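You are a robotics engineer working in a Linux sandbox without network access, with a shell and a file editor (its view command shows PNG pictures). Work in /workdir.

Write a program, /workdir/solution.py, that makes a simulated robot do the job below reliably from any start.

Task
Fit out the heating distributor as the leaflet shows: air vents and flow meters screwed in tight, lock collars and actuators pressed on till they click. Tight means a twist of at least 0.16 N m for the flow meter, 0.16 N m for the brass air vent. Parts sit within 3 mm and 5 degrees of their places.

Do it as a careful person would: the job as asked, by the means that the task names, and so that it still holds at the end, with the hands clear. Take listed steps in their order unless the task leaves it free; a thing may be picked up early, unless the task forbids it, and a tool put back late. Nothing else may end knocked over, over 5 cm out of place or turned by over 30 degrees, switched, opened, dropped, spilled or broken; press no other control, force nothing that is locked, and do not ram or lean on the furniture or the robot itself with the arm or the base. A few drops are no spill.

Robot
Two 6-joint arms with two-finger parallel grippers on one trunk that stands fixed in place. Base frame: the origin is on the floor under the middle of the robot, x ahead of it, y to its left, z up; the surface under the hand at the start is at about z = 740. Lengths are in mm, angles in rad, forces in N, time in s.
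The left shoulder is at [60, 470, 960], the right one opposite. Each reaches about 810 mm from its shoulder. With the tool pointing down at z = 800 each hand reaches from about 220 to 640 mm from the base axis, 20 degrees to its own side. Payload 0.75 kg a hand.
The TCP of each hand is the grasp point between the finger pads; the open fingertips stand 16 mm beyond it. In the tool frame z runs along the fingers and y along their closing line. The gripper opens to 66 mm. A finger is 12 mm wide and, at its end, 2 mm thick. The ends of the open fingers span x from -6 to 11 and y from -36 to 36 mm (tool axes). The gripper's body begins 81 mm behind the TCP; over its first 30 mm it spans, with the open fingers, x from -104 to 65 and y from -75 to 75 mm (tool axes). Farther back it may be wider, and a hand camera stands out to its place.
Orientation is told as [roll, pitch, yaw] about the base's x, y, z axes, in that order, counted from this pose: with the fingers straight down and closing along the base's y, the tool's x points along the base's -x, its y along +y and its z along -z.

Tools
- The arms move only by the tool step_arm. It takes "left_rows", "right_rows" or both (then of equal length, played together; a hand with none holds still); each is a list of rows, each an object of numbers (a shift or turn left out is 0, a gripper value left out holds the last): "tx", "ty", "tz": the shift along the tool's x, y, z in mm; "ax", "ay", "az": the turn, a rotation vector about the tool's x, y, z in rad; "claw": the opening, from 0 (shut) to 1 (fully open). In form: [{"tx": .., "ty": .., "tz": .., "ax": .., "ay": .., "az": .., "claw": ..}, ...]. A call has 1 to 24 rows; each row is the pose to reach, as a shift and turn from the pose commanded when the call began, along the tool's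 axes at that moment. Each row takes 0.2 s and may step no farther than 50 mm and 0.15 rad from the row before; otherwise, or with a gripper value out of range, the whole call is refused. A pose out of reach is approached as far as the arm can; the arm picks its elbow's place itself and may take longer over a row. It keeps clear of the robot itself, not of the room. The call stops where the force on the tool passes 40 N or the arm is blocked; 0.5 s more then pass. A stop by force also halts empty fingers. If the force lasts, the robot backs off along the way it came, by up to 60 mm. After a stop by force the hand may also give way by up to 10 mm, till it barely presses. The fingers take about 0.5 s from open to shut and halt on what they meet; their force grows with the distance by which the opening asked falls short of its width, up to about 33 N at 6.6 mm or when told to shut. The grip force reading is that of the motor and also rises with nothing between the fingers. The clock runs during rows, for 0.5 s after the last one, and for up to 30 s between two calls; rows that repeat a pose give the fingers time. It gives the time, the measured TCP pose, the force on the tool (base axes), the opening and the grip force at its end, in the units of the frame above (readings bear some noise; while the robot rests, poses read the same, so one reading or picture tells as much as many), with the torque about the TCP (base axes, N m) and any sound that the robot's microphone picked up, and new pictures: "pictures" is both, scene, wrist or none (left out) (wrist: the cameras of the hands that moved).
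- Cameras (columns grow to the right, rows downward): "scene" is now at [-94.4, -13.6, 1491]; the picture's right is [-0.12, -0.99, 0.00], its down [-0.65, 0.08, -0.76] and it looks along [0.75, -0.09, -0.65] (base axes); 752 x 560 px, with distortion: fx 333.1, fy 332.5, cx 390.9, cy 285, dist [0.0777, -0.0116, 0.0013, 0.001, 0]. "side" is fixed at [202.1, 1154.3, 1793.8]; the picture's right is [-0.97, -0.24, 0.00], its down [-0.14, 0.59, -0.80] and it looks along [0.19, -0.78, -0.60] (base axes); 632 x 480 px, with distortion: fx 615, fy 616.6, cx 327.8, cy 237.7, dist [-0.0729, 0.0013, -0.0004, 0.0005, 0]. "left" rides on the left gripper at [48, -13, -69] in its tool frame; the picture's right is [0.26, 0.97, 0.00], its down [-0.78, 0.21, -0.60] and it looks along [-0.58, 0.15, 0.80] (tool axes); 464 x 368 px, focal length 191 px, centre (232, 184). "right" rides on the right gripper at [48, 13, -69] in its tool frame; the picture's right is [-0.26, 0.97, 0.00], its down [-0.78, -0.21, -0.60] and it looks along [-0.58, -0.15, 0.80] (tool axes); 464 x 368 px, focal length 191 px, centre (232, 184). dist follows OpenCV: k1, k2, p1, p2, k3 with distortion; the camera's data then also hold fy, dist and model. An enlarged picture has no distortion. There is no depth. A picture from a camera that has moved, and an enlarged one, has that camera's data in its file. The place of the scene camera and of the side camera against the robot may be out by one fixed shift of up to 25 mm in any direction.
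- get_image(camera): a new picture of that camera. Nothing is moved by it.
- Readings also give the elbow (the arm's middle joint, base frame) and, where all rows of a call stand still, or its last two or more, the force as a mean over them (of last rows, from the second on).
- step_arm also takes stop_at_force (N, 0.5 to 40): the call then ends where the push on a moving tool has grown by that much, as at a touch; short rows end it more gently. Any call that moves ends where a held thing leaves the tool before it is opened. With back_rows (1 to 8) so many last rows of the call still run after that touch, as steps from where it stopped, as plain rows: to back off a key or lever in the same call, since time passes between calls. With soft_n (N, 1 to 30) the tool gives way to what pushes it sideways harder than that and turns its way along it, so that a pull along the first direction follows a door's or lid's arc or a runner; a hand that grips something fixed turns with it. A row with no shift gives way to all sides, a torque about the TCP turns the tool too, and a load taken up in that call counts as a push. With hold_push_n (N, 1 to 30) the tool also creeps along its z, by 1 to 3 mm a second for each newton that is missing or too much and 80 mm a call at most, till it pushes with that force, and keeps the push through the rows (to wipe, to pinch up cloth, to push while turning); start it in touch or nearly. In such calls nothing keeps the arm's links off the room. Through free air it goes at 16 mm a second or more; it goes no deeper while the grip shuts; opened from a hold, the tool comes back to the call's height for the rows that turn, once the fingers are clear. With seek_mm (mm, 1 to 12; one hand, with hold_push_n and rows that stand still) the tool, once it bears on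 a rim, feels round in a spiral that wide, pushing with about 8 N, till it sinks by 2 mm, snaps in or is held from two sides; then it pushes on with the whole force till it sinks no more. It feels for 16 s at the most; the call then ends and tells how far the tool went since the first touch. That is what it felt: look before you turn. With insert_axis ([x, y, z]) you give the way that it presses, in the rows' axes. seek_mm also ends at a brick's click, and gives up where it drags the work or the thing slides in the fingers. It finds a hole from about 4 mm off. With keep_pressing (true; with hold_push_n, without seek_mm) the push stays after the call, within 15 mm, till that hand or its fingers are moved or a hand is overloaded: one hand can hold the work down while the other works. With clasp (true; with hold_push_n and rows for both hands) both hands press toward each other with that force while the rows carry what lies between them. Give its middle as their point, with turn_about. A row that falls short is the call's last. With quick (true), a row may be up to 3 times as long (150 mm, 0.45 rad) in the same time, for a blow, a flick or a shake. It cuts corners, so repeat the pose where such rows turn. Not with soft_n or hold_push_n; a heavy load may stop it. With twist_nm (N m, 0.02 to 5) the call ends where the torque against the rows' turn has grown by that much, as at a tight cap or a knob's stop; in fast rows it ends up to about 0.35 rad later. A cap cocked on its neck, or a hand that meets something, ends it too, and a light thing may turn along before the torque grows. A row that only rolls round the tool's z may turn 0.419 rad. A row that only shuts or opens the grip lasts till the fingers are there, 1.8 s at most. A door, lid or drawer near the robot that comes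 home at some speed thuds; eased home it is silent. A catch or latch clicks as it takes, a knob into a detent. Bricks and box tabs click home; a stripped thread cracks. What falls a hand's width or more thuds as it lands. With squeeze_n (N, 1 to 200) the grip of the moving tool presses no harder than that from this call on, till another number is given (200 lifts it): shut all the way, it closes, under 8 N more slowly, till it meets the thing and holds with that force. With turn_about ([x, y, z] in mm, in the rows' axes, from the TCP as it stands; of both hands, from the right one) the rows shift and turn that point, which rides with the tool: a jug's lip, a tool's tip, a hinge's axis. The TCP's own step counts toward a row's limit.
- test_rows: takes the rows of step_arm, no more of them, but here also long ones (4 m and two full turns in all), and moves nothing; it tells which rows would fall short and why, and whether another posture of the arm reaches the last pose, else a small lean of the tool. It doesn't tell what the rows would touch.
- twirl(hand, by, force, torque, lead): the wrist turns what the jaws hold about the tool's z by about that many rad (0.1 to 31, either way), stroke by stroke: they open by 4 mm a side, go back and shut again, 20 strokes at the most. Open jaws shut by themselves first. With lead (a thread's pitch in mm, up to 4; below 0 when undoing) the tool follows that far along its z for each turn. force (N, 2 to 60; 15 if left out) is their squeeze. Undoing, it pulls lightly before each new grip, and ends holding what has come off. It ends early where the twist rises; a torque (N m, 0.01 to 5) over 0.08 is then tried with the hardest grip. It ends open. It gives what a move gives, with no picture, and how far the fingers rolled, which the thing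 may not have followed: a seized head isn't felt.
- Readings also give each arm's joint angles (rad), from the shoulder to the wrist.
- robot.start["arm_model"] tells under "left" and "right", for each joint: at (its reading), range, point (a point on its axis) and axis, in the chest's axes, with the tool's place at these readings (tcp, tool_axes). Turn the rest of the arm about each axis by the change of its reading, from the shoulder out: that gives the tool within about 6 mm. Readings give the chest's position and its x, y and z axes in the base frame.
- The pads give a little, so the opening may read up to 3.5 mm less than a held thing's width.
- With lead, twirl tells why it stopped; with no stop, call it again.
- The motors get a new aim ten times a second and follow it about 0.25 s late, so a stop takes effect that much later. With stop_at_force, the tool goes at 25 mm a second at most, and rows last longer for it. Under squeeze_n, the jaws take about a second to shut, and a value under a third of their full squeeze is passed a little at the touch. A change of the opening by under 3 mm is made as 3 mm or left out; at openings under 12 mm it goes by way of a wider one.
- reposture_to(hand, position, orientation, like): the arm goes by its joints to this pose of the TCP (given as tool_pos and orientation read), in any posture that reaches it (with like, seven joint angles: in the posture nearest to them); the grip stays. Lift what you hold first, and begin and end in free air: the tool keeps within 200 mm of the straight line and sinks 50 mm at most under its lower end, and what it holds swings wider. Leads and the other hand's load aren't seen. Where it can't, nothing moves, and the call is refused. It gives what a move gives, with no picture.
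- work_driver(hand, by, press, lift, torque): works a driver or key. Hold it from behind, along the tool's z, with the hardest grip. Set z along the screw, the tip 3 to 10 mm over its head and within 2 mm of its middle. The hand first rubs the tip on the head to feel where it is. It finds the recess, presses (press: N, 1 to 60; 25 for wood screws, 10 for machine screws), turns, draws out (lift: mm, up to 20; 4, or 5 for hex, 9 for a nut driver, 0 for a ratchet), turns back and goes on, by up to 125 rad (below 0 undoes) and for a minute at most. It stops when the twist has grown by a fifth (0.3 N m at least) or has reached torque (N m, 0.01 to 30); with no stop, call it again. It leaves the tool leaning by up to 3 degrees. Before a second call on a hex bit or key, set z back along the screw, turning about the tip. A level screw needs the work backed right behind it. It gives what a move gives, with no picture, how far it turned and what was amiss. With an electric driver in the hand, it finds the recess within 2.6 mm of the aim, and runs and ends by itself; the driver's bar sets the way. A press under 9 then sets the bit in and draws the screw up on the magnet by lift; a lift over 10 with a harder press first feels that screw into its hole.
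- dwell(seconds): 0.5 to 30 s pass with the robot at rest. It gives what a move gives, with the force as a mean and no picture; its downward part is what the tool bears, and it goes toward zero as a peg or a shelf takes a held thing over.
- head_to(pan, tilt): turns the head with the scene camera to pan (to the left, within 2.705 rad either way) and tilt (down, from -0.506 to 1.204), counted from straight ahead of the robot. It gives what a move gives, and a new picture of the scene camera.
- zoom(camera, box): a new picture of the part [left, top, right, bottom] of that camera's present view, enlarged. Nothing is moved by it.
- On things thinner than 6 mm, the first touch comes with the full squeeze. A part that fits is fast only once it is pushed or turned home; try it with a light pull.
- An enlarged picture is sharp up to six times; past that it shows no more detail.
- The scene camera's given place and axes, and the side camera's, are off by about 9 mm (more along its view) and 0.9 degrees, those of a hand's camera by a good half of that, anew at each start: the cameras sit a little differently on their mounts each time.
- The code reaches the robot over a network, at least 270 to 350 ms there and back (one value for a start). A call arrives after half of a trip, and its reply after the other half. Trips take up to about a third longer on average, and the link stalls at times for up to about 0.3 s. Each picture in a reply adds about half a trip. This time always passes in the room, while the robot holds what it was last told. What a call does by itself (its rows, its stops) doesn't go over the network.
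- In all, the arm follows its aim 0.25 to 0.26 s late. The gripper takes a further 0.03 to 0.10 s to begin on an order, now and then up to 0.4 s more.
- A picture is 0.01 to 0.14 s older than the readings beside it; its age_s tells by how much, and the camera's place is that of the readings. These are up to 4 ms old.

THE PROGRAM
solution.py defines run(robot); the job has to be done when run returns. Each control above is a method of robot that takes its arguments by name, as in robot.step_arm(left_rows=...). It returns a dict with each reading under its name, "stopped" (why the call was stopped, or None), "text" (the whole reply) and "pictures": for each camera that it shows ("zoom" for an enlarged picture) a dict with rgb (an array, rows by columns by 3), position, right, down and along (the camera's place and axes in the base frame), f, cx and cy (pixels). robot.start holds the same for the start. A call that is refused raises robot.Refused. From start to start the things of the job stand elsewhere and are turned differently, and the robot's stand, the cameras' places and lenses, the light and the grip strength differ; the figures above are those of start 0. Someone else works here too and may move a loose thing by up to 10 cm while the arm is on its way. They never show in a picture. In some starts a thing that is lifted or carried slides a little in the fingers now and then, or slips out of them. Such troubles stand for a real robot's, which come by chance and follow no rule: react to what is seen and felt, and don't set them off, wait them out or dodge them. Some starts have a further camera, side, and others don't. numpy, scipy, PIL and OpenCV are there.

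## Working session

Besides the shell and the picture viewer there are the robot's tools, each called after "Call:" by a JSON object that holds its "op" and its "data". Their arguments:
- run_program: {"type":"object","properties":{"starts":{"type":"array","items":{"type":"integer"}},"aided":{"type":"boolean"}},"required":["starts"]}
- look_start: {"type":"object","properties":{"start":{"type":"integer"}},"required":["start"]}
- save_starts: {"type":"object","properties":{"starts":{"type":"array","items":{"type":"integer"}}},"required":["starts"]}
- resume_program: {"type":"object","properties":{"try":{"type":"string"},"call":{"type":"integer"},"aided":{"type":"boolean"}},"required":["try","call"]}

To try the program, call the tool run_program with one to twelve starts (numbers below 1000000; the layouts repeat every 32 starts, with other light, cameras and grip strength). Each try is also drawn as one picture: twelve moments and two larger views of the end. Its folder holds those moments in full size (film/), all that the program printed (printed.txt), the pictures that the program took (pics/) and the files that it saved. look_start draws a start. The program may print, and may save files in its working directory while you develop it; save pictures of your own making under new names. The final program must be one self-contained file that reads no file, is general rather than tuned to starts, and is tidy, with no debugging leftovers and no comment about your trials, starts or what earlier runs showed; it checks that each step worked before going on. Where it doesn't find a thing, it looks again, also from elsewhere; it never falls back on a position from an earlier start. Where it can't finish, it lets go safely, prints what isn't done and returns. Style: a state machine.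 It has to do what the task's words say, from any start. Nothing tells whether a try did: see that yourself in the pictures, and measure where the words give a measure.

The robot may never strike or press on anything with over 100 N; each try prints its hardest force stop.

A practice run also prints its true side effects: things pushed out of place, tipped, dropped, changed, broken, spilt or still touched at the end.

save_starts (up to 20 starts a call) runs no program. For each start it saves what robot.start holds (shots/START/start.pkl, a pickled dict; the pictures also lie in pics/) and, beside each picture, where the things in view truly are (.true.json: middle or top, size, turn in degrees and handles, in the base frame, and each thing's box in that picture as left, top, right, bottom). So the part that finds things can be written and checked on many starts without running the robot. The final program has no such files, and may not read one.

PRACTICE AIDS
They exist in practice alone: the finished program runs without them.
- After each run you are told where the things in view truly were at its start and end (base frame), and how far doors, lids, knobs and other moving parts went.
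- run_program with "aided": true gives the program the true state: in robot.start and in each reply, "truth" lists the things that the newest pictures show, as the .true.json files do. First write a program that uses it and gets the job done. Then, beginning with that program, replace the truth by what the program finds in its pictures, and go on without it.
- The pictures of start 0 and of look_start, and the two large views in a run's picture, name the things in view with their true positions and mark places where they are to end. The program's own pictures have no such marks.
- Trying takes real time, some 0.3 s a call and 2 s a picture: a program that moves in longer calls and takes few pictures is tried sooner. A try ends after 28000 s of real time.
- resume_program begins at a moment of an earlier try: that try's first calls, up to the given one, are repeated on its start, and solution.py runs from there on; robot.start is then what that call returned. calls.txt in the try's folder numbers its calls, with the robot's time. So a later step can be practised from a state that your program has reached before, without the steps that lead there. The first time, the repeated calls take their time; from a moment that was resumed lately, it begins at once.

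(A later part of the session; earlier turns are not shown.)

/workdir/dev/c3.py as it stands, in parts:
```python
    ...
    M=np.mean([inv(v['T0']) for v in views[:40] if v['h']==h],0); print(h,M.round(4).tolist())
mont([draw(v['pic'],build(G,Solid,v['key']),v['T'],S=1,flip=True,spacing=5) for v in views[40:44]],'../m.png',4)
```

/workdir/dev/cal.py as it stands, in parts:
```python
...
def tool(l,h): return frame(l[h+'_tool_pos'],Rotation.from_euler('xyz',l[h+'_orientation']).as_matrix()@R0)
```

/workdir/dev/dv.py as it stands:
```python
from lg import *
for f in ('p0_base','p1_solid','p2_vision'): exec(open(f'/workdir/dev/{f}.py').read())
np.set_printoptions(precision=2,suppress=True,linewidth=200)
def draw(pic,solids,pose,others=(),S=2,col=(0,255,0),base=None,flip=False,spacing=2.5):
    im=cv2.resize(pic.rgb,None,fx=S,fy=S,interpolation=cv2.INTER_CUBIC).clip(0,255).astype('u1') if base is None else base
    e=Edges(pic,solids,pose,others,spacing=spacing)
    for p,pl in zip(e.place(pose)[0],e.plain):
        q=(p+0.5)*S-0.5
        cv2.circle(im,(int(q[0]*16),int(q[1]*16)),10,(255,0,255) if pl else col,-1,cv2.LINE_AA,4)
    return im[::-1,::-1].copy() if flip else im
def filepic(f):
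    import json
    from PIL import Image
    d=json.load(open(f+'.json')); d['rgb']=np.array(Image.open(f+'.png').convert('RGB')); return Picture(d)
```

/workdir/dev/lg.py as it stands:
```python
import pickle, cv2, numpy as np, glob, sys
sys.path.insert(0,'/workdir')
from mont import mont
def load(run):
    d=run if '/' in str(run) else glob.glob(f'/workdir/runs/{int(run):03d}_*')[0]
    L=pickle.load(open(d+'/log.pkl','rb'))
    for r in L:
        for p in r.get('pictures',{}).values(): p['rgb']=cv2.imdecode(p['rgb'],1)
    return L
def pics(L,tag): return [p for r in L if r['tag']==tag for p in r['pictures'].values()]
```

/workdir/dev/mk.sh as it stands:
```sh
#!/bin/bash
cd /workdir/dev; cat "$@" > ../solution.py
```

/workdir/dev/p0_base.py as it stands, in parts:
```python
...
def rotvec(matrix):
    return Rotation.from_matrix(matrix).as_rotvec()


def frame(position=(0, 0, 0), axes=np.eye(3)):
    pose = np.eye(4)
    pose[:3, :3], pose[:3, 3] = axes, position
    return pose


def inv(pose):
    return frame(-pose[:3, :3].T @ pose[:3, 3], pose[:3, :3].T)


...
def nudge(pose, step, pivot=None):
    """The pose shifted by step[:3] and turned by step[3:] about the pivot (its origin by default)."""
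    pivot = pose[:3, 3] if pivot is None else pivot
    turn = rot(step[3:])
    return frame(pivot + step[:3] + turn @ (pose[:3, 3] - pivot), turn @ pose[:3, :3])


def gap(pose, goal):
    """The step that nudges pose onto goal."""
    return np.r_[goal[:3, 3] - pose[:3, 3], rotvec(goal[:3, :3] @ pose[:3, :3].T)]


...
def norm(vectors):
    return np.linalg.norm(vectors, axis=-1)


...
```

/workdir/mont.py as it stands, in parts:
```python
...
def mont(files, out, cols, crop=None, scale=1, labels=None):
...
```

```bash
cd /workdir/dev; export OMP_NUM_THREADS=1 OPENBLAS_NUM_THREADS=1; sed -i 's/^FG=.*/FG=dict(tip=16,t0=-2,t1=8,i0=.2,o0=1.85,m0=-19.6,m1=18.2,i1=5,o1=23.3)/' cal.py
cat > p3_kin.py <<'EOF'

# ---------------------------------------------------------------------------
# The arms' kinematics
# ---------------------------------------------------------------------------

HANDS = ("left", "right")
SHOULDER = {"left": np.array([60.0, 470.0, 960.0]), "right": np.array([60.0, -470.0, 960.0])}
UPPER_ARM, FOREARM, TOOL_LENGTH = 305.85, 300.0, 199.7
DOWN = np.diag([-1.0, 1.0, -1.0])


def aim(heading, tilt):
    """Tool axes with the fingers leaning `tilt` from straight down toward `heading`, closing level."""
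    return rot(UP * heading) @ rot((0, -tilt, 0)) @ DOWN


def forward(hand, joints):
    """The tool's pose, and a point on and the direction of each joint's axis.

    The joints are: turn of the base, dip of the upper arm, bend of the elbow, forearm roll, wrist bend, tool roll.
    """
    pose, points, axes = frame(SHOULDER[hand]), [], []
    for angle, axis, link in zip(joints, (2, 1, 1, 0, 1, 0), (0, UPPER_ARM, FOREARM, 0, 0, TOOL_LENGTH)):
        points.append(pose[:3, 3])
        axes.append(pose[:3, axis])
        pose = pose @ frame(axes=rot(np.eye(3)[axis] * angle)) @ frame((link, 0, 0))
    return pose @ frame(axes=rot((0, np.pi / 2, 0))), np.array(points), np.array(axes)


def jacobian(hand, joints):
    """The tool's nudge for a unit turn of each joint, as columns."""
    pose, points, axes = forward(hand, joints)
    return np.c_[np.cross(axes, pose[:3, 3] - points), axes].T


def inverse(hand, pose):
    """The joints (elbow up, wrist bent down) for a pose; the arm is stretched toward one out of reach."""
    wrist = pose[:3, 3] - TOOL_LENGTH * pose[:3, 2] - SHOULDER[hand]
    bend = np.arccos(np.clip((wrist @ wrist - UPPER_ARM ** 2 - FOREARM ** 2) / (2 * UPPER_ARM * FOREARM), -1, 1))
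    turn = np.arctan2(wrist[1], wrist[0])
    dip = -np.arctan2(wrist[2], norm(wrist[:2])) - np.arctan2(FOREARM * np.sin(bend), UPPER_ARM + FOREARM * np.cos(bend))
    hand_axes = (rot(UP * turn) @ rot((0, dip + bend, 0))).T @ pose[:3, :3] @ rot((0, -np.pi / 2, 0))
    return np.array([turn, dip, bend, np.arctan2(hand_axes[1, 0], -hand_axes[2, 0]),
                     np.arccos(np.clip(hand_axes[0, 0], -1, 1)), np.arctan2(hand_axes[0, 1], hand_axes[0, 2])])

EOF
sed -i "s/for f in ('p0_base','p1_solid','p2_vision')/for f in ('p0_base','p1_solid','p2_vision','p3_kin')/" dv.py
cat > k1.py <<'EOF'
from cal import *
L=load(4)
np.set_printoptions(precision=3)
for r in L:
    if r['name']=='step_arm':
        h='left' if 'left_rows' in r['args'] else 'right'
        T=tool(r,h); q=inverse(h,T); qc=inverse(h,frame(*r['cmd'][h])); J=jacobian(h,q)
        assert np.abs(forward(h,q)[0]-T).max()<1e-3
        tau=J.T@np.r_[r[h+'_ft_force'],np.array(r[h+'_torque'])*1000]/1000
        rd=np.delete(r[h+'_joint angles'],2)
        print(h[0],'q',q.round(2),'rd-q',(np.abs(rd)-np.abs(q+[0,1.3748,.196,0,0,0])).round(3),'lag',((q-qc)*1000).round(0),'tau',tau.round(2))
EOF
python3 k1.py
```

```text
l q [ 0.45 -1.55  1.62  0.    1.51  0.16] rd-q [ 0.    -0.001 -0.001  0.001  0.002 -0.   ] lag [ 5. 20. -9.  1. -4.  9.] tau [ 0.2  -0.38 -3.39  0.21 -2.15  0.02]
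r q [ 0.78 -1.28  1.31 -0.    1.56  0.09] rd-q [ 0.    -0.001 -0.001 -0.001  0.     0.001] lag [-3. 20. -8. -3.  4.  7.] tau [-0.22 -0.11 -3.01 -0.19 -1.9  -0.03]
r q [ 0.59 -1.27  1.53  0.95  1.28 -0.72] rd-q [-0.001 -0.001  0.001 -0.    -0.     0.   ] lag [  2. -11.  -9. -16.   7.   6.] tau [-0.08 -1.39 -1.34  0.53  0.04 -0.03]
r q [ 0.58 -1.27  1.53  0.96  1.28  0.83] rd-q [ 0.001  0.001  0.     0.001  0.    -0.002] lag [ -1.  -7.  -3.  -2.   4. -12.] tau [ 0.44 -0.88  0.11  0.    0.45 -0.04]
r q [ 0.58 -1.27  1.53  0.96  1.28  0.84] rd-q [ 0.001 -0.001  0.001  0.001  0.001 -0.002] lag [-1. -5. -4. -3.  4.  1.] tau [ 0.18 -0.05  0.56 -0.13  0.37 -0.  ]
r q [ 0.78 -1.28  1.31  0.01  1.56  0.09] rd-q [-0.     0.001 -0.001  0.     0.001 -0.001] lag [-5. 22. -9.  7.  7.  5.] tau [ 0.2   0.2  -2.57  0.17 -1.75  0.02]
r q [ 0.65 -0.59  0.58  0.    1.58  0.  ] rd-q [ 0.001 -0.001 -0.001 -0.     0.001 -0.002] lag [ 0. -8.  6.  2.  2.  3.] tau [ 0.75  1.92  3.6   0.31  2.71 -0.01]
r q [ 0.65 -0.78  1.1   0.    0.98  0.  ] rd-q [-0.001  0.001 -0.001  0.     0.001 -0.003] lag [  0.  34. -13.   2.  16.   3.] tau [-0.11 -0.06 -3.19 -0.07 -2.31  0.01]
r q [ 0.56 -0.64  0.85  0.    0.87  0.  ] rd-q [-0.001 -0.001 -0.001  0.001  0.001 -0.002] lag [ 2. -7.  4.  3. 13. -2.] tau [0.9  0.68 2.79 0.21 2.2  0.01]
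r q [ 0.46 -0.53  0.66  0.37  1.09 -0.85] rd-q [ 0.001 -0.002  0.003 -0.001 -0.002  0.001] lag [ 2. -5.  2. -2. -1.  2.] tau [ 1.01  1.13  3.42 -0.18  2.77 -0.02]
r q [ 0.65 -0.56  0.71 -0.33  1.03  0.76] rd-q [-0.     0.002 -0.001  0.001  0.001 -0.   ] lag [-5. -7.  6. 11. -7. -8.] tau [-1.36  1.34  3.54  0.12  2.67  0.04]
r q [ 0.65 -0.52  0.68  0.    0.83 -0.01] rd-q [ 0.     0.001 -0.002 -0.     0.001  0.001] lag [ 3. -6.  4. -6. 10.  4.] tau [ 0.5   1.21  3.43  0.05  2.73 -0.02]
r q [ 0.8  -0.58  0.82  0.    0.86 -0.  ] rd-q [-0.001  0.001 -0.002 -0.     0.001  0.001] lag [ -4.  39. -11.   5.  -3.  -6.] tau [-0.41 -0.41 -3.6  -0.09 -2.98 -0.  ]
r q [ 0.86 -0.57  0.8   0.    0.65 -0.  ] rd-q [ 0.001  0.    -0.     0.001  0.     0.001] lag [-1. -3. -4. -0. 19.  0.] tau [0.17 0.61 3.14 0.07 2.36 0.  ]
r q [ 0.71 -0.48  0.69 -0.01  0.58  0.01] rd-q [ 0.001 -0.001  0.    -0.001 -0.001  0.001] lag [  1. -10.  13.   4.   8.  -5.] tau [-1.05 -0.01  2.61 -0.11  2.19  0.04]
r q [ 0.59 -0.99  1.63  0.03  0.35 -0.04] rd-q [ 0.001 -0.    -0.001 -0.004  0.003 -0.002] lag [  3.  30. -11.   3.   3.  -2.] tau [ 0.47  0.23 -2.42  0.03 -1.12 -0.04]
r q [ 0.31 -1.05  1.95  0.04  0.08 -0.03] rd-q [ 0.     0.001 -0.001 -0.011  0.003 -0.009] lag [  7.  21.  -8.  86.   2. -80.] tau [-0.05  0.51 -1.91 -0.03 -0.66 -0.03]
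r q [ 0.25 -1.6   1.85  0.01  1.34 -0.06] rd-q [ 0.    -0.001 -0.002  0.     0.003 -0.   ] lag [ -6.  11.  13.   9. -14. -10.] tau [ 0.4   1.22  1.06  0.33 -0.43  0.01]
l q [-0.47 -1.29  1.48  0.02  1.39 -0.08] rd-q [ 0.001  0.001  0.001 -0.001  0.     0.001] lag [ -4.  -0.  10.  18.   1. -14.] tau [ 0.08  0.87  3.03 -0.02  1.46 -0.05]
l q [-0.76 -0.65  0.88  0.02  0.97 -0.01] rd-q [-0.001  0.    -0.002 -0.001  0.001 -0.002] lag [  1.   1.  21.  20.   5. -13.] tau [ 0.14  1.46  4.15 -0.03  3.05 -0.04]
l q [-0.83 -0.54  0.7   0.04  0.94 -0.04] rd-q [ 0.     0.001  0.002 -0.001 -0.002 -0.   ] lag [ 2. 10.  4. 19. 15. -2.] tau [ 0.09  1.69  4.31 -0.    3.32  0.03]
l q [-0.87 -0.53  0.79 -0.01  0.53  0.03] rd-q [ 0.001 -0.001  0.001 -0.001  0.001  0.   ] lag [  3.  11. -13.  31.  22. -15.] tau [-0.75 -2.81 -2.27 -0.09 -0.85  0.01]
l q [-0.67 -0.52  0.74  0.02  0.67  0.  ] rd-q [ 0.    -0.002  0.002 -0.002 -0.     0.001] lag [-4.  5.  9. 23.  4. -4.] tau [ 0.66  1.24  4.01  0.05  2.75 -0.02]
l q [-0.54 -0.8   1.26  0.06  0.56 -0.07] rd-q [0.001 0.002 0.    0.002 0.    0.001] lag [ -3.  48. -10.  19.  12.  -3.] tau [ 0.3   0.52 -3.03  0.06 -1.84 -0.03]
l q [-0.45 -0.71  1.05  0.07  0.65 -0.08] rd-q [ 0.001 -0.     0.     0.     0.003  0.   ] lag [ -3.  -7.  26.  26. -10. -13.] tau [0.29 0.4  3.16 0.01 1.99 0.01]
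l q [-0.46 -1.25  1.46  0.02  1.39 -0.07] rd-q [ 0.     0.001 -0.002 -0.001  0.003 -0.001] lag [ -0.  40. -13.  18.  -3.  -7.] tau [ 0.5   0.32 -2.85  0.31 -2.3   0.03]
```

```bash
cd /workdir/dev; cat > lib1.py <<'EOF'
import pickle, time
np.set_printoptions(precision=2, suppress=True, linewidth=200)
LOG=[]
def tool_of(l,h): return frame(l[h+'_tool_pos'],Rotation.from_euler('xyz',l[h+'_orientation']).as_matrix()@DOWN)
class Bot:
    def __init__(s,robot):
        s.r=robot; s.last=robot.start; s.cmd={h:s.pose(h) for h in HANDS}
        s.rec('start',robot.start,{},'start')
    def pose(s,h): return tool_of(s.last,h)
    def rec(s,name,r,k,tag):
        rec={a:b for a,b in r.items() if a!='pictures'}
        rec['pictures']={c:dict(p,rgb=cv2.imencode('.jpg',p['rgb'],[1,97])[1]) for c,p in r.get('pictures',{}).items()}
        rec.update(name=name,args=k,tag=tag,cmd=dict(s.cmd),last={a:b for a,b in s.last.items() if a not in('pictures','truth')})
        LOG.append(rec)
    def call(s,name,tag='',**k):
        r=getattr(s.r,name)(**k)
        if 'left_tool_pos' in r: s.last=r
        s.rec(name,r,k,tag)
        return r
    def path(s,h,poses,claw=None,tag='',pictures=None,**k):
        for i in range(0,len(poses),24):
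            rows=[]
            for T in poses[i:i+24]:
                D=inv(s.cmd[h])@T
                rows.append(dict(zip(('tx','ty','tz','ax','ay','az'),map(float,(*D[:3,3],*rotvec(D[:3,:3]))))))
                if claw is not None: rows[-1]['claw']=claw
            s.cmd[h]=T
            if pictures and i+24>=len(poses): k['pictures']=pictures
            r=s.call('step_arm',tag,**{h+'_rows':rows},**k)
            if r['stopped']: print('STOP',r['stopped']); break
        return r
    def go(s,h,T,step=40,astep=0.13,claw=None,hold=0,tag='',**k):
        d=gap(s.cmd[h],T)
        n=int(max(1,np.ceil(norm(d[:3])/step),np.ceil(norm(d[3:])/astep)))
        return s.path(h,[nudge(s.cmd[h],d*i/n) for i in range(1,n+1)]+[T]*hold,claw,tag,**k)
    def say(s,h,t=''):
        print(t,'t',s.last['time'],'pos',s.pose(h)[:3,3],'lag',(1000*(inverse(h,s.pose(h))-inverse(h,s.cmd[h]))).round(0),'F',s.last[h+'_ft_force'],'T',s.last[h+'_torque'],'w',s.last[h+'_grip_width'],s.last[h+'_gripper_force'])
    def zoom_at(s,cam,P,half,pic=None,tag=''):
        c=pic or s.r.start['pictures'][cam]
        d=np.array(P)-c['position']; z=d@c['along']
        u=c['cx']+c['f']*(d@c['right'])/z; v=c['cy']+c['f']*(d@c['down'])/z
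        H,W=c['rgb'].shape[:2]
        w=max(half*c['f']/z,W/12); hh=w*H/W
        u=np.clip(u,w,W-w); v=np.clip(v,hh,H-hh)
        return s.call('zoom',tag,camera=cam,box=[float(u-w),float(v-hh),float(u+w),float(v+hh)])['pictures']['zoom']
def run(robot):
    try: main(robot)
    finally: pickle.dump(LOG,open('log.pkl','wb'))
EOF
cat > e3.py <<'EOF'
def main(robot):
    b=Bot(robot)
    for h,s in (('left',1),('right',-1)): b.go(h,frame([330,s*450,1050],aim(0,0)))
    sc=b.call('head_to','scene',pan=0,tilt=0.85)['pictures']['scene']
    b.zoom_at('scene',[550,-30,800],230,sc,tag='dist'); b.zoom_at('scene',[500,260,760],230,sc,tag='L'); b.zoom_at('scene',[520,-300,760],280,sc,tag='R')
    rnd=np.random.default_rng(1)
    for h,s in (('left',1),('right',-1)):
        b.go(h,frame([400,s*200,1000],aim(-s*.7,0.2)))
        for k in range(16):
            while 1:
                P=np.array([rnd.uniform(400,580),rnd.uniform(-120,100),rnd.uniform(895,940)])
                az=np.arctan2(*(P-SHOULDER[h])[1::-1])+rnd.uniform(-.9,.9); T=frame(P,aim(az,rnd.uniform(0,.75)))
                q=inverse(h,T)
                if q[2]>.3 and q[4]>.3: break
            b.go(h,T,pictures='wrist',tag='view')
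        T=frame([490,0,910],aim(-s*.8,.55)); b.go(h,T); q0=inverse(h,T)
        for j in range(6):
            for d in (10,20,25,30,35,40,40.01,35,30,25,20,15,10,5,0,-5,-10,-20,-30,-40,-50,-50.01,-40,-30,-20,-10,0):
                if j==1: d-=10
                q=q0+np.eye(6)[j]*d/1000
                if d%1: b.call('dwell',f'j{j}',seconds=3)
                else: b.go(h,forward(h,q)[0],tag=f'j{j}',pictures='wrist' if h=='left' and d+10*(j==1) in (40,-50) else None)
        b.go(h,frame([400,s*200,1000],aim(-s*.7,0.2)))
        b.go(h,frame([330,s*450,1050],aim(0,0)))
EOF
./mk.sh p0_base.py p3_kin.py lib1.py e3.py
```

```text
(no output)
```

Call:
{"op": "run_program", "data": {"starts": [1,3,9]}}

```text
start 1: the program ran to its end; ended at 532 s after 370 calls; force stops 0; side effects: none; picture: runs/005_start1/film.png
truly, at the start (base frame, mm): brass air vent middle [540.0, 269.0, 787.0], turned -88.0 degrees; brass air vent middle [542.0, 199.0, 787.0], turned -88.0 degrees; flow meter middle [472.0, 293.0, 788.0], turned -88.0 degrees; flow meter middle [473.0, 233.0, 788.0], turned -88.0 degrees; flow meter middle [475.0, 173.0, 788.0], turned -88.0 degrees; red lock collar middle [399.0, -250.0, 753.0], turned -108.0 degrees; red lock collar middle [477.0, -295.0, 753.0], turned -88.0 degrees; red lock collar middle [387.0, -326.0, 753.0], turned -75.0 degrees; white valve actuator middle [580.0, -190.0, 767.0], turned -94.0 degrees; white valve actuator middle [671.0, -342.0, 767.0], turned -52.0 degrees; white valve actuator middle [535.0, -387.0, 767.0], turned -91.0 degrees; drilled wooden block middle [507.0, 234.0, 751.0], turned -88.0 degrees
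truly, at the end (base frame, mm): brass air vent middle [540.0, 269.0, 787.0], turned -88.0 degrees; brass air vent middle [542.0, 199.0, 787.0], turned -88.0 degrees; flow meter middle [472.0, 293.0, 788.0], turned -88.0 degrees; flow meter middle [473.0, 233.0, 788.0], turned -88.0 degrees; flow meter middle [475.0, 173.0, 788.0], turned -88.0 degrees; red lock collar middle [399.0, -250.0, 753.0], turned -108.0 degrees; red lock collar middle [477.0, -295.0, 753.0], turned -88.0 degrees; red lock collar middle [387.0, -326.0, 753.0], turned -75.0 degrees; white valve actuator middle [580.0, -190.0, 767.0], turned -94.0 degrees; white valve actuator middle [671.0, -342.0, 767.0], turned -52.0 degrees; white valve actuator middle [535.0, -387.0, 767.0], turned -91.0 degrees; drilled wooden block middle [507.0, 234.0, 751.0], turned -88.0 degrees

start 3: the program ran to its end; ended at 504 s after 370 calls; force stops 0; side effects: none; picture: runs/005_start3/film.png
truly, at the start (base frame, mm): brass air vent middle [486.0, 299.0, 787.0], turned -122.0 degrees; brass air vent middle [449.0, 240.0, 787.0], turned -122.0 degrees; flow meter middle [443.0, 356.0, 788.0], turned -122.0 degrees; flow meter middle [410.0, 306.0, 788.0], turned -122.0 degrees; flow meter middle [378.0, 255.0, 788.0], turned -122.0 degrees; red lock collar middle [409.0, -261.0, 753.0], turned -87.0 degrees; red lock collar middle [463.0, -283.0, 753.0], turned -99.0 degrees; red lock collar middle [509.0, -366.0, 753.0], turned -76.0 degrees; white valve actuator middle [589.0, -198.0, 767.0], turned -86.0 degrees; white valve actuator middle [580.0, -308.0, 767.0], turned -91.0 degrees; white valve actuator middle [668.0, -337.0, 767.0], turned -79.0 degrees; drilled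 wooden block middle [439.0, 287.0, 751.0], turned -122.0 degrees
truly, at the end (base frame, mm): brass air vent middle [486.0, 299.0, 787.0], turned -122.0 degrees; brass air vent middle [449.0, 240.0, 787.0], turned -122.0 degrees; flow meter middle [443.0, 356.0, 788.0], turned -122.0 degrees; flow meter middle [410.0, 306.0, 788.0], turned -122.0 degrees; flow meter middle [378.0, 255.0, 788.0], turned -122.0 degrees; red lock collar middle [409.0, -261.0, 753.0], turned -87.0 degrees; red lock collar middle [463.0, -283.0, 753.0], turned -99.0 degrees; red lock collar middle [509.0, -366.0, 753.0], turned -76.0 degrees; white valve actuator middle [589.0, -198.0, 767.0], turned -86.0 degrees; white valve actuator middle [580.0, -308.0, 767.0], turned -91.0 degrees; white valve actuator middle [668.0, -337.0, 767.0], turned -79.0 degrees; drilled wooden block middle [439.0, 287.0, 751.0], turned -122.0 degrees

start 9: the program ran to its end; ended at 492 s after 370 calls; force stops 0; side effects: none; picture: runs/005_start9/film.png
truly, at the start (base frame, mm): brass air vent middle [665.0, 314.0, 787.0], turned -73.0 degrees; brass air vent middle [685.0, 247.0, 787.0], turned -73.0 degrees; flow meter middle [592.0, 318.0, 788.0], turned -73.0 degrees; flow meter middle [610.0, 261.0, 788.0], turned -73.0 degrees; flow meter middle [627.0, 203.0, 788.0], turned -73.0 degrees; red lock collar middle [426.0, -242.0, 753.0], turned -108.0 degrees; red lock collar middle [488.0, -338.0, 753.0], turned -102.0 degrees; red lock collar middle [424.0, -341.0, 753.0], turned -78.0 degrees; white valve actuator middle [588.0, -261.0, 767.0], turned -125.0 degrees; white valve actuator middle [606.0, -338.0, 767.0], turned -65.0 degrees; white valve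 actuator middle [551.0, -463.0, 767.0], turned -82.0 degrees
truly, at the end (base frame, mm): brass air vent middle [665.0, 314.0, 787.0], turned -73.0 degrees; brass air vent middle [685.0, 247.0, 787.0], turned -73.0 degrees; flow meter middle [592.0, 318.0, 788.0], turned -73.0 degrees; flow meter middle [610.0, 261.0, 788.0], turned -73.0 degrees; flow meter middle [627.0, 203.0, 788.0], turned -73.0 degrees; red lock collar middle [426.0, -242.0, 753.0], turned -108.0 degrees; red lock collar middle [488.0, -338.0, 753.0], turned -102.0 degrees; red lock collar middle [424.0, -341.0, 753.0], turned -78.0 degrees; white valve actuator middle [588.0, -261.0, 767.0], turned -125.0 degrees; white valve actuator middle [606.0, -338.0, 767.0], turned -65.0 degrees; white valve actuator middle [551.0, -463.0, 767.0], turned -82.0 degrees
```

```bash
ls /workdir/runs
```

```text
001_start0
003_start0
004_start0
005_start1
005_start3
005_start9
```

```bash
cd /workdir/dev; export OMP_NUM_THREADS=1 OPENBLAS_NUM_THREADS=1; cat > k2.py <<'EOF'
from cal import *
import matplotlib; matplotlib.use('Agg'); import matplotlib.pyplot as plt
fig,ax=plt.subplots(6,6,figsize=(19,15))
for si,s in enumerate((1,3,9)):
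    L=load(f'/workdir/runs/005_start{s}')
    for j in range(6):
        R=[r for r in L if r['tag']==f'j{j}']
        for hi,h in enumerate(HANDS):
            RR=R[hi*27:hi*27+27]
            qc=np.array([inverse(h,r['cmd'][h]) for r in RR])*1000; q=np.array([inverse(h,tool(r,h)) for r in RR])*1000
            a=ax[si*2+hi,j]; c=qc[-1,j]; a.plot(qc[:,j]-c,q[:,j]-c,'.-'); a.plot([-50,40],[-50,40],'k',lw=.5); a.set_title(f'{s} {h} j{j}'); a.grid()
            for k in (6,21): a.plot(qc[k,j]-c,q[k,j]-c,'r.')
plt.tight_layout(); plt.savefig('../m.png',dpi=90)
EOF
python3 k2.py || python3 -c "import matplotlib"
```

```text
Traceback (most recent call last):
  File "/workdir/dev/k2.py", line 2, in <module>
    import matplotlib; matplotlib.use('Agg'); import matplotlib.pyplot as plt
    ^^^^^^^^^^^^^^^^^
ModuleNotFoundError: No module named 'matplotlib'
Traceback (most recent call last):
  File "<string>", line 1, in <module>
    import matplotlib
ModuleNotFoundError: No module named 'matplotlib'
```

View /workdir/m.png

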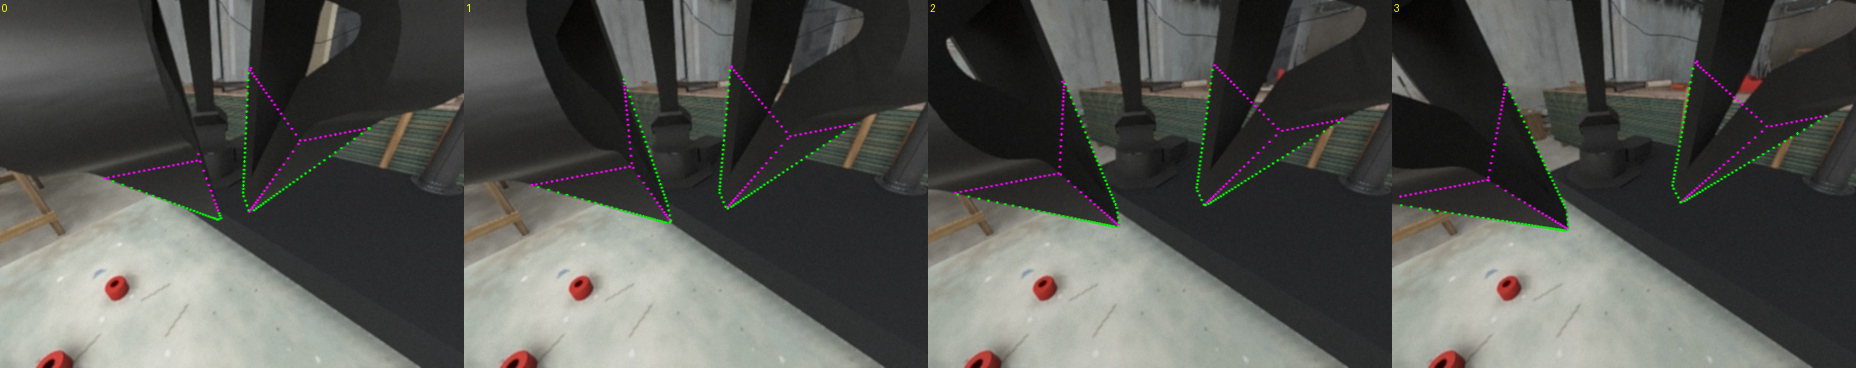

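```bash
cd /workdir/dev; export OMP_NUM_THREADS=1 OPENBLAS_NUM_THREADS=1; cat > k2.py <<'EOF'
from cal import *
ims=[];lab=[]
for si,s in enumerate((1,3,9)):
    L=load(f'/workdir/runs/005_start{s}')
    for hi,h in enumerate(HANDS):
        for j in range(6):
            RR=[r for r in L if r['tag']==f'j{j}'][hi*27:hi*27+27]
            qc=np.array([inverse(h,r['cmd'][h]) for r in RR])*1000; q=np.array([inverse(h,tool(r,h)) for r in RR])*1000
            c=qc[-1,j]; im=np.full((240,240,3),40,'u1'); f=lambda x,y:(int(120+2*x),int(120-2*y))
            for g in range(-60,61,10): cv2.line(im,f(g,-60),f(g,60),(70,70,70)); cv2.line(im,f(-60,g),f(60,g),(70,70,70))
            cv2.line(im,f(-60,-60),f(60,60),(150,150,150))
            P=[f(a-c,b-c) for a,b in zip(qc[:,j],q[:,j])]
            cv2.polylines(im,[np.array(P)],False,(0,255,0))
            for k,p in enumerate(P): cv2.circle(im,p,2,(255,0,0) if k in (6,21) else (255,255,255),-1)
            ims.append(im); lab.append(f'{s} {h} j{j}')
mont(ims,'../m.png',6,labels=lab)
EOF
python3 k2.py
```

```text
(no output)
```

View /workdir/m.png

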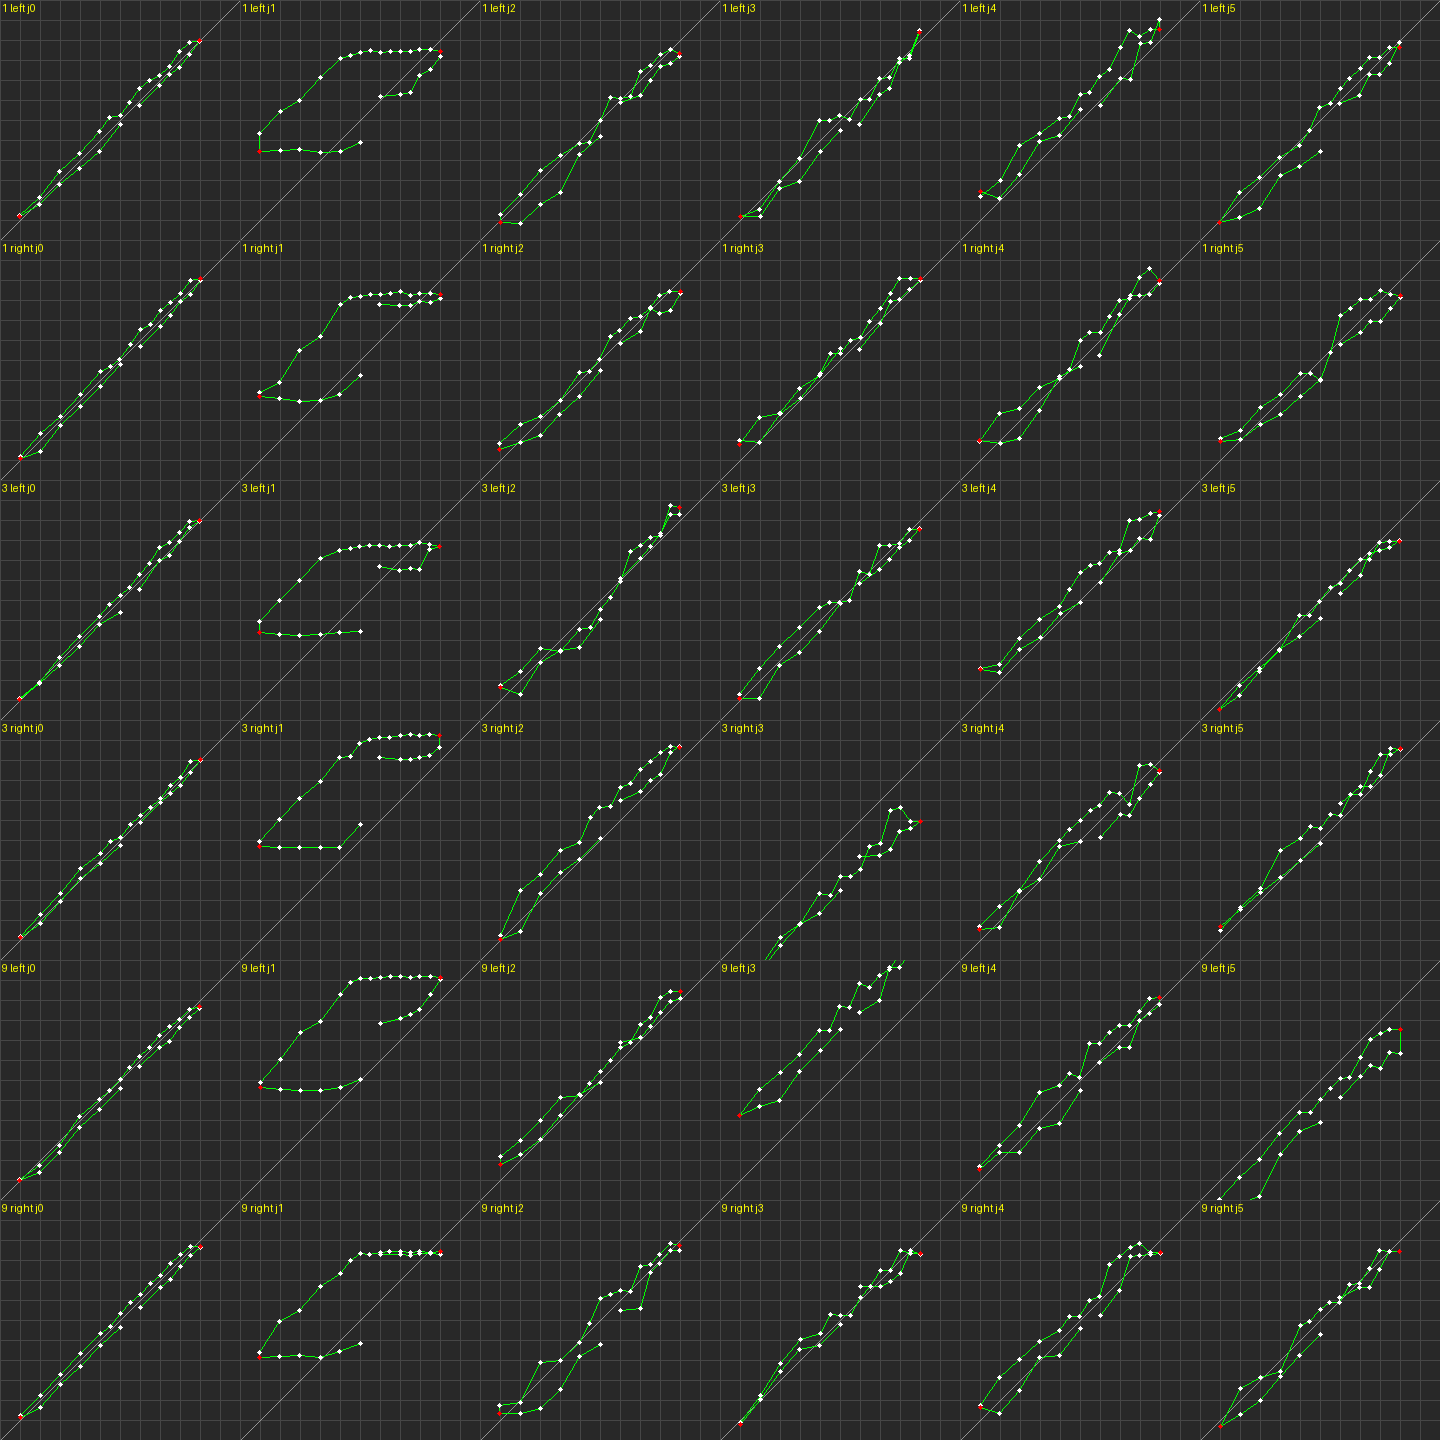

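```bash
cd /workdir/dev; export OMP_NUM_THREADS=1 OPENBLAS_NUM_THREADS=1; cat > k3.py <<'EOF'
from cal import *
L=load(f'/workdir/runs/005_start3')
np.set_printoptions(precision=1)
h='right'
for j in (0,1):
    RR=[r for r in L if r['tag']==f'j{j}'][27:54]
    for r in RR:
        print(j,r['name'][:4],r['time'],(inverse(h,tool(r,h))-inverse(h,r['cmd'][h]))*1000,gap(r['cmd'][h],tool(r,h))*[1,1,1,1e3,1e3,1e3],r[h+'_ft_force'],r[h+'_torque'],r[h+'_joint angles'])
EOF
python3 k3.py
```

```text
0 step 298.4 [ -1.3  44.7   9.1 -26.9  -1.9  10. ] [  0.2  -6.7 -31.6 -52.5  18.6  -3. ] [11.1, 12.5, -2.1] [-0.21, 0.12, -0.01] [0.845, 0.754, 0.0, 1.101, -0.052, 0.789, 0.058]
0 step 299.5 [ -1.5  43.4  12.  -27.4  -3.3  12.9] [  0.2  -7.1 -31.7 -52.1  18.8  -5.5] [8.9, 10.3, -2.1] [-0.22, 0.14, -0.02] [0.853, 0.752, 0.0, 1.103, -0.052, 0.787, 0.059]
0 step 300.5 [ -1.8  42.1  13.5 -26.   -5.7  11.7] [  0.3  -7.  -31.3 -50.1  17.8  -5. ] [6.9, 7.6, -2.2] [-0.2, 0.05, 0.01] [0.859, 0.752, 0.0, 1.105, -0.051, 0.785, 0.058]
0 step 301.5 [ -2.8  41.7  14.1 -23.7  -2.9   7.3] [  0.2  -7.7 -31.5 -52.5  19.5  -3. ] [-1.0, -2.8, -3.6] [0.18, -0.07, 0.01] [0.864, 0.752, 0.0, 1.103, -0.052, 0.791, 0.058]
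0 step 302.6 [ -1.   41.7  12.  -26.9   0.2  10.2] [ -0.3  -7.3 -31.  -54.5  18.6  -3. ] [5.0, 5.1, -2.0] [-0.16, 0.1, -0.03] [0.869, 0.752, 0.0, 1.103, -0.052, 0.792, 0.058]
0 step 303.6 [ -0.5  41.2  12.2 -25.9  -1.4  13.5] [ -0.5  -6.7 -30.6 -51.3  19.1  -5.5] [8.5, 10.2, -1.7] [-0.13, 0.17, -0.05] [0.876, 0.75, 0.0, 1.103, -0.052, 0.792, 0.061]
0 dwel 307.4 [  0.4  39.7  11.8 -26.3   0.5  14.5] [ -0.9  -6.5 -29.7 -51.3  19.1  -5.5] [7.1, 6.8, -1.7] [-0.08, 0.14, 0.04] [0.876, 0.749, 0.0, 1.105, -0.052, 0.791, 0.061]
0 step 308.4 [  4.3  38.5  13.6 -25.9  -2.2  11.6] [ -2.8  -4.8 -29.4 -50.4  17.2   1. ] [4.9, 6.8, -2.5] [-0.19, 0.15, -0.05] [0.874, 0.749, 0.0, 1.105, -0.052, 0.791, 0.059]
0 step 309.4 [  1.2  38.2  13.5 -20.4  -2.1   0.6] [ -1.9  -5.5 -29.2 -50.3  17.3   6. ] [-2.9, -2.1, -3.8] [0.03, -0.09, 0.02] [0.867, 0.749, 0.0, 1.105, -0.047, 0.791, 0.049]
0 step 310.4 [  2.3  38.   14.2 -21.3  -4.6   4. ] [ -2.2  -4.9 -29.1 -48.2  16.9   4.4] [2.4, 2.2, -2.0] [0.17, -0.11, 0.02] [0.862, 0.747, 0.0, 1.107, -0.047, 0.787, 0.052]
0 step 311.5 [  0.8  36.7  13.  -19.7   2.9   1.3] [ -2.2  -6.1 -28.5 -51.8  20.5   4.5] [-3.8, -3.4, -4.5] [0.16, -0.2, 0.01] [0.855, 0.747, 0.0, 1.103, -0.045, 0.796, 0.049]
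0 step 312.5 [  1.1  36.4  12.3 -19.   -3.1   3. ] [ -1.7  -4.9 -27.5 -45.3  17.3   3.4] [6.0, 7.2, -0.6] [-0.19, 0.13, -0.01] [0.852, 0.747, 0.0, 1.101, -0.044, 0.791, 0.049]
0 step 313.6 [  2.3  36.4  10.2 -21.7   0.1   5. ] [ -2.   -4.7 -27.  -47.2  17.    3.4] [2.4, 2.6, -2.3] [0.12, 0.04, -0.02] [0.848, 0.747, 0.0, 1.101, -0.047, 0.791, 0.052]
0 step 314.6 [  2.5  36.   11.6 -22.1  -3.    3.8] [ -1.9  -4.4 -27.  -46.2  15.2   4.9] [0.9, 3.0, -2.1] [-0.08, 0.04, -0.06] [0.843, 0.745, 0.0, 1.101, -0.049, 0.791, 0.051]
0 step 315.6 [  1.5  35.5  10.9 -21.1   1.2   2.1] [ -1.9  -5.2 -26.8 -48.3  17.4   4.9] [-1.7, -0.6, -3.8] [0.15, -0.2, 0.02] [0.838, 0.745, 0.0, 1.101, -0.047, 0.794, 0.051]
0 step 316.6 [  4.2  35.4   9.8 -25.1   2.6   6.3] [ -2.7  -4.3 -26.4 -49.4  16.4   4.9] [-2.8, -3.5, -3.6] [0.17, -0.07, -0.01] [0.834, 0.745, 0.0, 1.101, -0.051, 0.794, 0.054]
0 step 317.6 [  3.4  35.   10.2 -26.1   0.6   4.6] [ -2.1  -4.6 -26.1 -49.1  14.    5.9] [1.7, 2.0, -2.7] [-0.12, 0.01, 0.02] [0.829, 0.745, 0.0, 1.101, -0.051, 0.794, 0.052]
0 step 318.7 [  5.8  35.4   5.9 -24.3   8.6  10.5] [ -3.6  -3.6 -25.5 -48.7  20.5   2.5] [-4.0, -4.5, -2.9] [0.22, -0.09, 0.03] [0.82, 0.745, 0.0, 1.098, -0.049, 0.801, 0.058]
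0 step 319.7 [  3.1  34.6   6.  -23.2   9.1   6.5] [ -2.6  -4.7 -25.1 -49.2  20.4   3. ] [-1.7, -1.5, -2.1] [-0.1, 0.08, -0.01] [0.808, 0.744, 0.0, 1.098, -0.049, 0.801, 0.054]
0 step 320.7 [  2.8  34.8   5.3 -21.8   7.5   1.8] [ -2.4  -4.3 -24.8 -48.2  18.7   6.4] [2.1, 4.4, -1.0] [-0.15, 0.22, -0.02] [0.799, 0.744, 0.0, 1.096, -0.049, 0.799, 0.052]
0 step 321.7 [  1.7  33.8   5.6 -20.4   6.1   0.7] [ -1.9  -4.5 -24.2 -46.   18.4   5.9] [2.5, 2.9, -1.7] [-0.14, 0.15, -0.01] [0.787, 0.744, 0.0, 1.096, -0.049, 0.799, 0.051]
0 dwel 325.6 [  1.4  33.3   4.3 -21.5   7.1   2.9] [ -1.5  -4.6 -23.4 -45.3  17.7   3.9] [2.8, 2.2, -1.8] [-0.12, 0.09, 0.01] [0.787, 0.742, 0.0, 1.096, -0.049, 0.798, 0.051]
0 step 326.6 [ -1.7  32.5   5.2 -25.5   0.1  10.1] [  1.   -5.6 -22.6 -40.5  12.4  -4.2] [7.2, 8.0, 0.2] [-0.19, 0.15, 0.01] [0.794, 0.742, 0.0, 1.096, -0.052, 0.792, 0.059]
0 step 327.6 [ -0.8  32.    6.5 -26.2  -1.6  11.4] [  0.8  -5.3 -22.6 -40.   11.3  -4.2] [2.5, 1.5, -1.2] [0.21, -0.11, 0.01] [0.805, 0.742, 0.0, 1.098, -0.054, 0.791, 0.059]
0 step 328.6 [  0.7  31.8   7.  -29.2  -0.7  15.8] [  0.3  -5.1 -22.7 -41.4  11.   -5.7] [4.3, 3.3, -0.7] [0.15, -0.1, -0.03] [0.817, 0.742, 0.0, 1.098, -0.054, 0.792, 0.063]
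0 step 329.6 [ -1.7  32.8   7.  -25.5  -1.9  13.8] [  1.1  -5.7 -23.3 -39.7  12.5  -7.2] [5.1, 5.2, -1.0] [0.05, -0.03, 0.02] [0.824, 0.742, 0.0, 1.101, -0.052, 0.787, 0.061]
0 step 330.7 [ -2.9  31.6   7.8 -25.8   3.5   7.5] [  1.1  -7.  -23.3 -45.8  12.9  -3.1] [-2.7, -3.5, -2.7] [0.11, -0.18, 0.01] [0.833, 0.742, 0.0, 1.1, -0.051, 0.794, 0.054]
1 step 331.7 [ -2.6  31.1   7.9 -26.1   1.8   8. ] [  1.2  -6.7 -22.9 -44.4  11.6  -3.1] [-3.1, -2.7, -3.0] [0.1, -0.16, 0.04] [0.833, 0.742, 0.0, 1.098, -0.051, 0.796, 0.054]
1 step 332.7 [ -3.   20.4   4.8 -21.4   6.5   4.2] [  1.3  -6.  -15.3 -35.9   7.4  -1.5] [-7.7, -9.1, -2.0] [0.1, -0.18, 0.03] [0.833, 0.742, 0.0, 1.094, -0.049, 0.799, 0.054]
1 step 333.8 [ -2.7  15.4   4.6 -21.8   2.6   4.8] [  1.9  -5.2 -11.8 -29.3   1.3  -1.5] [-0.2, -0.4, 0.9] [-0.24, 0.13, 0.01] [0.833, 0.742, 0.0, 1.094, -0.049, 0.796, 0.054]
1 step 334.8 [ -2.3  11.4   3.2 -23.9  -1.8   8.5] [  2.8  -4.2  -8.2 -22.   -5.5  -3.5] [4.5, 3.2, 2.6] [-0.12, 0.24, -0.02] [0.834, 0.742, 0.0, 1.094, -0.051, 0.791, 0.058]
1 step 335.8 [ -0.5   7.    3.  -26.3   0.9  13.5] [  2.1  -3.7  -5.6 -20.4  -6.8  -5.4] [-1.6, -3.0, 2.0] [-0.04, 0.11, 0.01] [0.834, 0.742, 0.0, 1.094, -0.052, 0.792, 0.059]
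1 step 336.8 [ -0.7   6.1   4.2 -22.6  -0.5   6.4] [  1.8  -3.5  -5.3 -19.6  -7.4  -0.4] [-3.3, -3.5, 1.6] [0.05, -0.09, 0.02] [0.834, 0.745, 0.0, 1.096, -0.049, 0.791, 0.054]
1 dwel 340.6 [ -1.   12.2   1.2 -18.2   6.2   5.6] [  0.9  -3.9  -8.7 -24.5   2.   -1.3] [-8.5, -7.3, -0.3] [0.12, -0.2, 0.02] [0.834, 0.752, 0.0, 1.093, -0.045, 0.798, 0.054]
1 step 341.7 [ -1.1  17.6   0.8 -18.2   6.2   5.4] [  0.8  -4.1 -12.  -28.2   5.4  -1.3] [2.1, 2.4, 2.0] [-0.06, 0.2, -0.02] [0.834, 0.752, 0.0, 1.093, -0.045, 0.798, 0.054]
1 step 342.9 [ -0.6  22.2   3.7 -21.4   3.9   8.2] [  0.5  -4.7 -15.8 -33.1   7.5  -2.4] [6.3, 6.0, 1.7] [-0.09, 0.18, 0.01] [0.834, 0.752, 0.0, 1.096, -0.047, 0.796, 0.054]
1 step 343.9 [ -0.2  27.8   6.1 -21.7   2.9   8.8] [ -0.2  -5.1 -20.2 -38.2  12.2  -2.4] [-0.3, 0.4, -1.2] [0.17, -0.14, 0.02] [0.834, 0.752, 0.0, 1.1, -0.047, 0.792, 0.056]
1 step 344.9 [ -0.4  32.2   6.5 -22.6   7.1   7.5] [ -0.7  -6.1 -23.5 -46.   17.   -1.4] [5.1, 4.5, -0.9] [-0.08, 0.18, 0.02] [0.834, 0.752, 0.0, 1.1, -0.047, 0.798, 0.056]
1 step 346.0 [ -1.2  36.4  10.  -21.2   0.3   6. ] [ -0.5  -6.2 -26.9 -46.3  18.3  -1. ] [-1.0, -1.6, -3.2] [0.25, -0.12, 0.02] [0.834, 0.75, 0.0, 1.101, -0.051, 0.792, 0.058]
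1 step 347.0 [ -1.1  41.2   8.9 -21.2   1.5   6. ] [ -0.7  -6.3 -29.7 -50.   21.6  -1. ] [9.4, 9.5, -1.1] [-0.22, 0.12, -0.01] [0.834, 0.75, 0.0, 1.101, -0.049, 0.792, 0.058]
1 step 348.0 [ -0.2  45.3  10.1 -24.5   1.6  10.9] [ -1.1  -6.6 -32.7 -54.2  24.4  -3.6] [0.3, 1.0, -4.8] [0.1, -0.2, 0.02] [0.834, 0.75, 0.0, 1.101, -0.049, 0.794, 0.058]
1 step 349.1 [  1.4  48.2  10.5 -27.1   1.4  14.1] [ -1.6  -6.2 -34.7 -57.1  25.8  -4.1] [2.5, 2.8, -3.5] [0.16, -0.05, -0.02] [0.838, 0.749, 0.0, 1.101, -0.054, 0.794, 0.061]
1 step 350.1 [  1.5  46.7   9.8 -26.2  -0.6  13.5] [ -1.3  -5.5 -33.4 -53.7  23.5  -3.8] [6.0, 7.5, -3.7] [-0.17, 0.09, 0.0] [0.838, 0.742, 0.0, 1.1, -0.052, 0.794, 0.061]
1 step 351.1 [  1.4  51.1   1.9 -25.7   7.9  12.8] [ -1.   -5.2 -33.9 -57.4  26.9  -3.8] [-2.2, -1.1, -5.6] [0.11, -0.18, -0.06] [0.838, 0.74, 0.0, 1.093, -0.052, 0.799, 0.061]
1 step 352.1 [  0.9  49.    1.5 -18.8   8.1   2.2] [ -1.1  -4.4 -32.5 -55.   26.4   3. ] [6.2, 7.2, -1.8] [-0.16, 0.07, -0.01] [0.836, 0.73, 0.0, 1.093, -0.045, 0.801, 0.051]
1 step 353.4 [  1.   50.7   1.2 -17.1   7.6   1.8] [ -1.1  -3.9 -33.5 -54.7  28.2   2.9] [6.8, 8.9, -2.6] [-0.13, 0.18, -0.02] [0.836, 0.721, 0.0, 1.093, -0.044, 0.799, 0.051]
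1 step 354.6 [  0.4  50.1  -0.1 -16.9   7.5   1. ] [ -0.3  -3.7 -32.6 -53.4  26.6   2.7] [9.4, 10.7, -1.3] [-0.13, 0.2, -0.01] [0.836, 0.709, 0.0, 1.093, -0.044, 0.798, 0.049]
1 step 355.6 [  0.9  49.4   1.4 -21.9   4.8   3.1] [  0.3  -3.6 -32.5 -54.5  22.6   2.3] [6.8, 7.4, -1.8] [0.13, -0.05, -0.03] [0.836, 0.7, 0.0, 1.093, -0.047, 0.796, 0.049]
1 dwel 359.4 [ -0.1  47.    2.4 -19.8   4.1  -0.8] [  0.5  -3.8 -31.3 -53.   21.2   4.3] [6.1, 7.0, -2.3] [0.09, -0.01, -0.01] [0.836, 0.696, 0.0, 1.094, -0.047, 0.796, 0.049]
1 step 360.4 [  0.4  36.4   3.5 -18.9   2.7   0.7] [  0.3  -3.4 -24.8 -43.7  15.    3.5] [4.0, 4.5, -1.6] [-0.01, -0.06, -0.01] [0.836, 0.696, 0.0, 1.094, -0.045, 0.794, 0.049]
1 step 361.5 [  0.3  26.2   5.2 -19.   -0.9   0.7] [  0.6  -3.1 -18.6 -34.8   7.    3.6] [6.8, 7.6, 0.5] [-0.12, 0.21, 0.0] [0.836, 0.696, 0.0, 1.096, -0.045, 0.791, 0.049]
1 step 362.5 [  0.1  16.3   6.4 -19.   -2.2   0.6] [  0.8  -3.  -12.6 -27.4   0.3   3.7] [-4.3, -4.0, -0.5] [0.2, -0.1, -0.01] [0.836, 0.695, 0.0, 1.1, -0.045, 0.789, 0.049]
1 step 363.5 [ -0.1   6.    8.1 -18.5   1.3   0.1] [  0.4  -3.5  -7.1 -23.6  -3.    3.8] [-7.1, -6.7, 0.2] [0.1, -0.1, -0.01] [0.836, 0.696, 0.0, 1.1, -0.045, 0.792, 0.049]
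1 step 364.6 [ -0.2   8.    5.9 -18.4  -1.3   0.1] [  1.   -2.9  -7.2 -21.3  -4.9   4. ] [-3.1, -4.2, 1.2] [0.01, 0.08, -0.01] [0.836, 0.707, 0.0, 1.098, -0.045, 0.789, 0.049]
```

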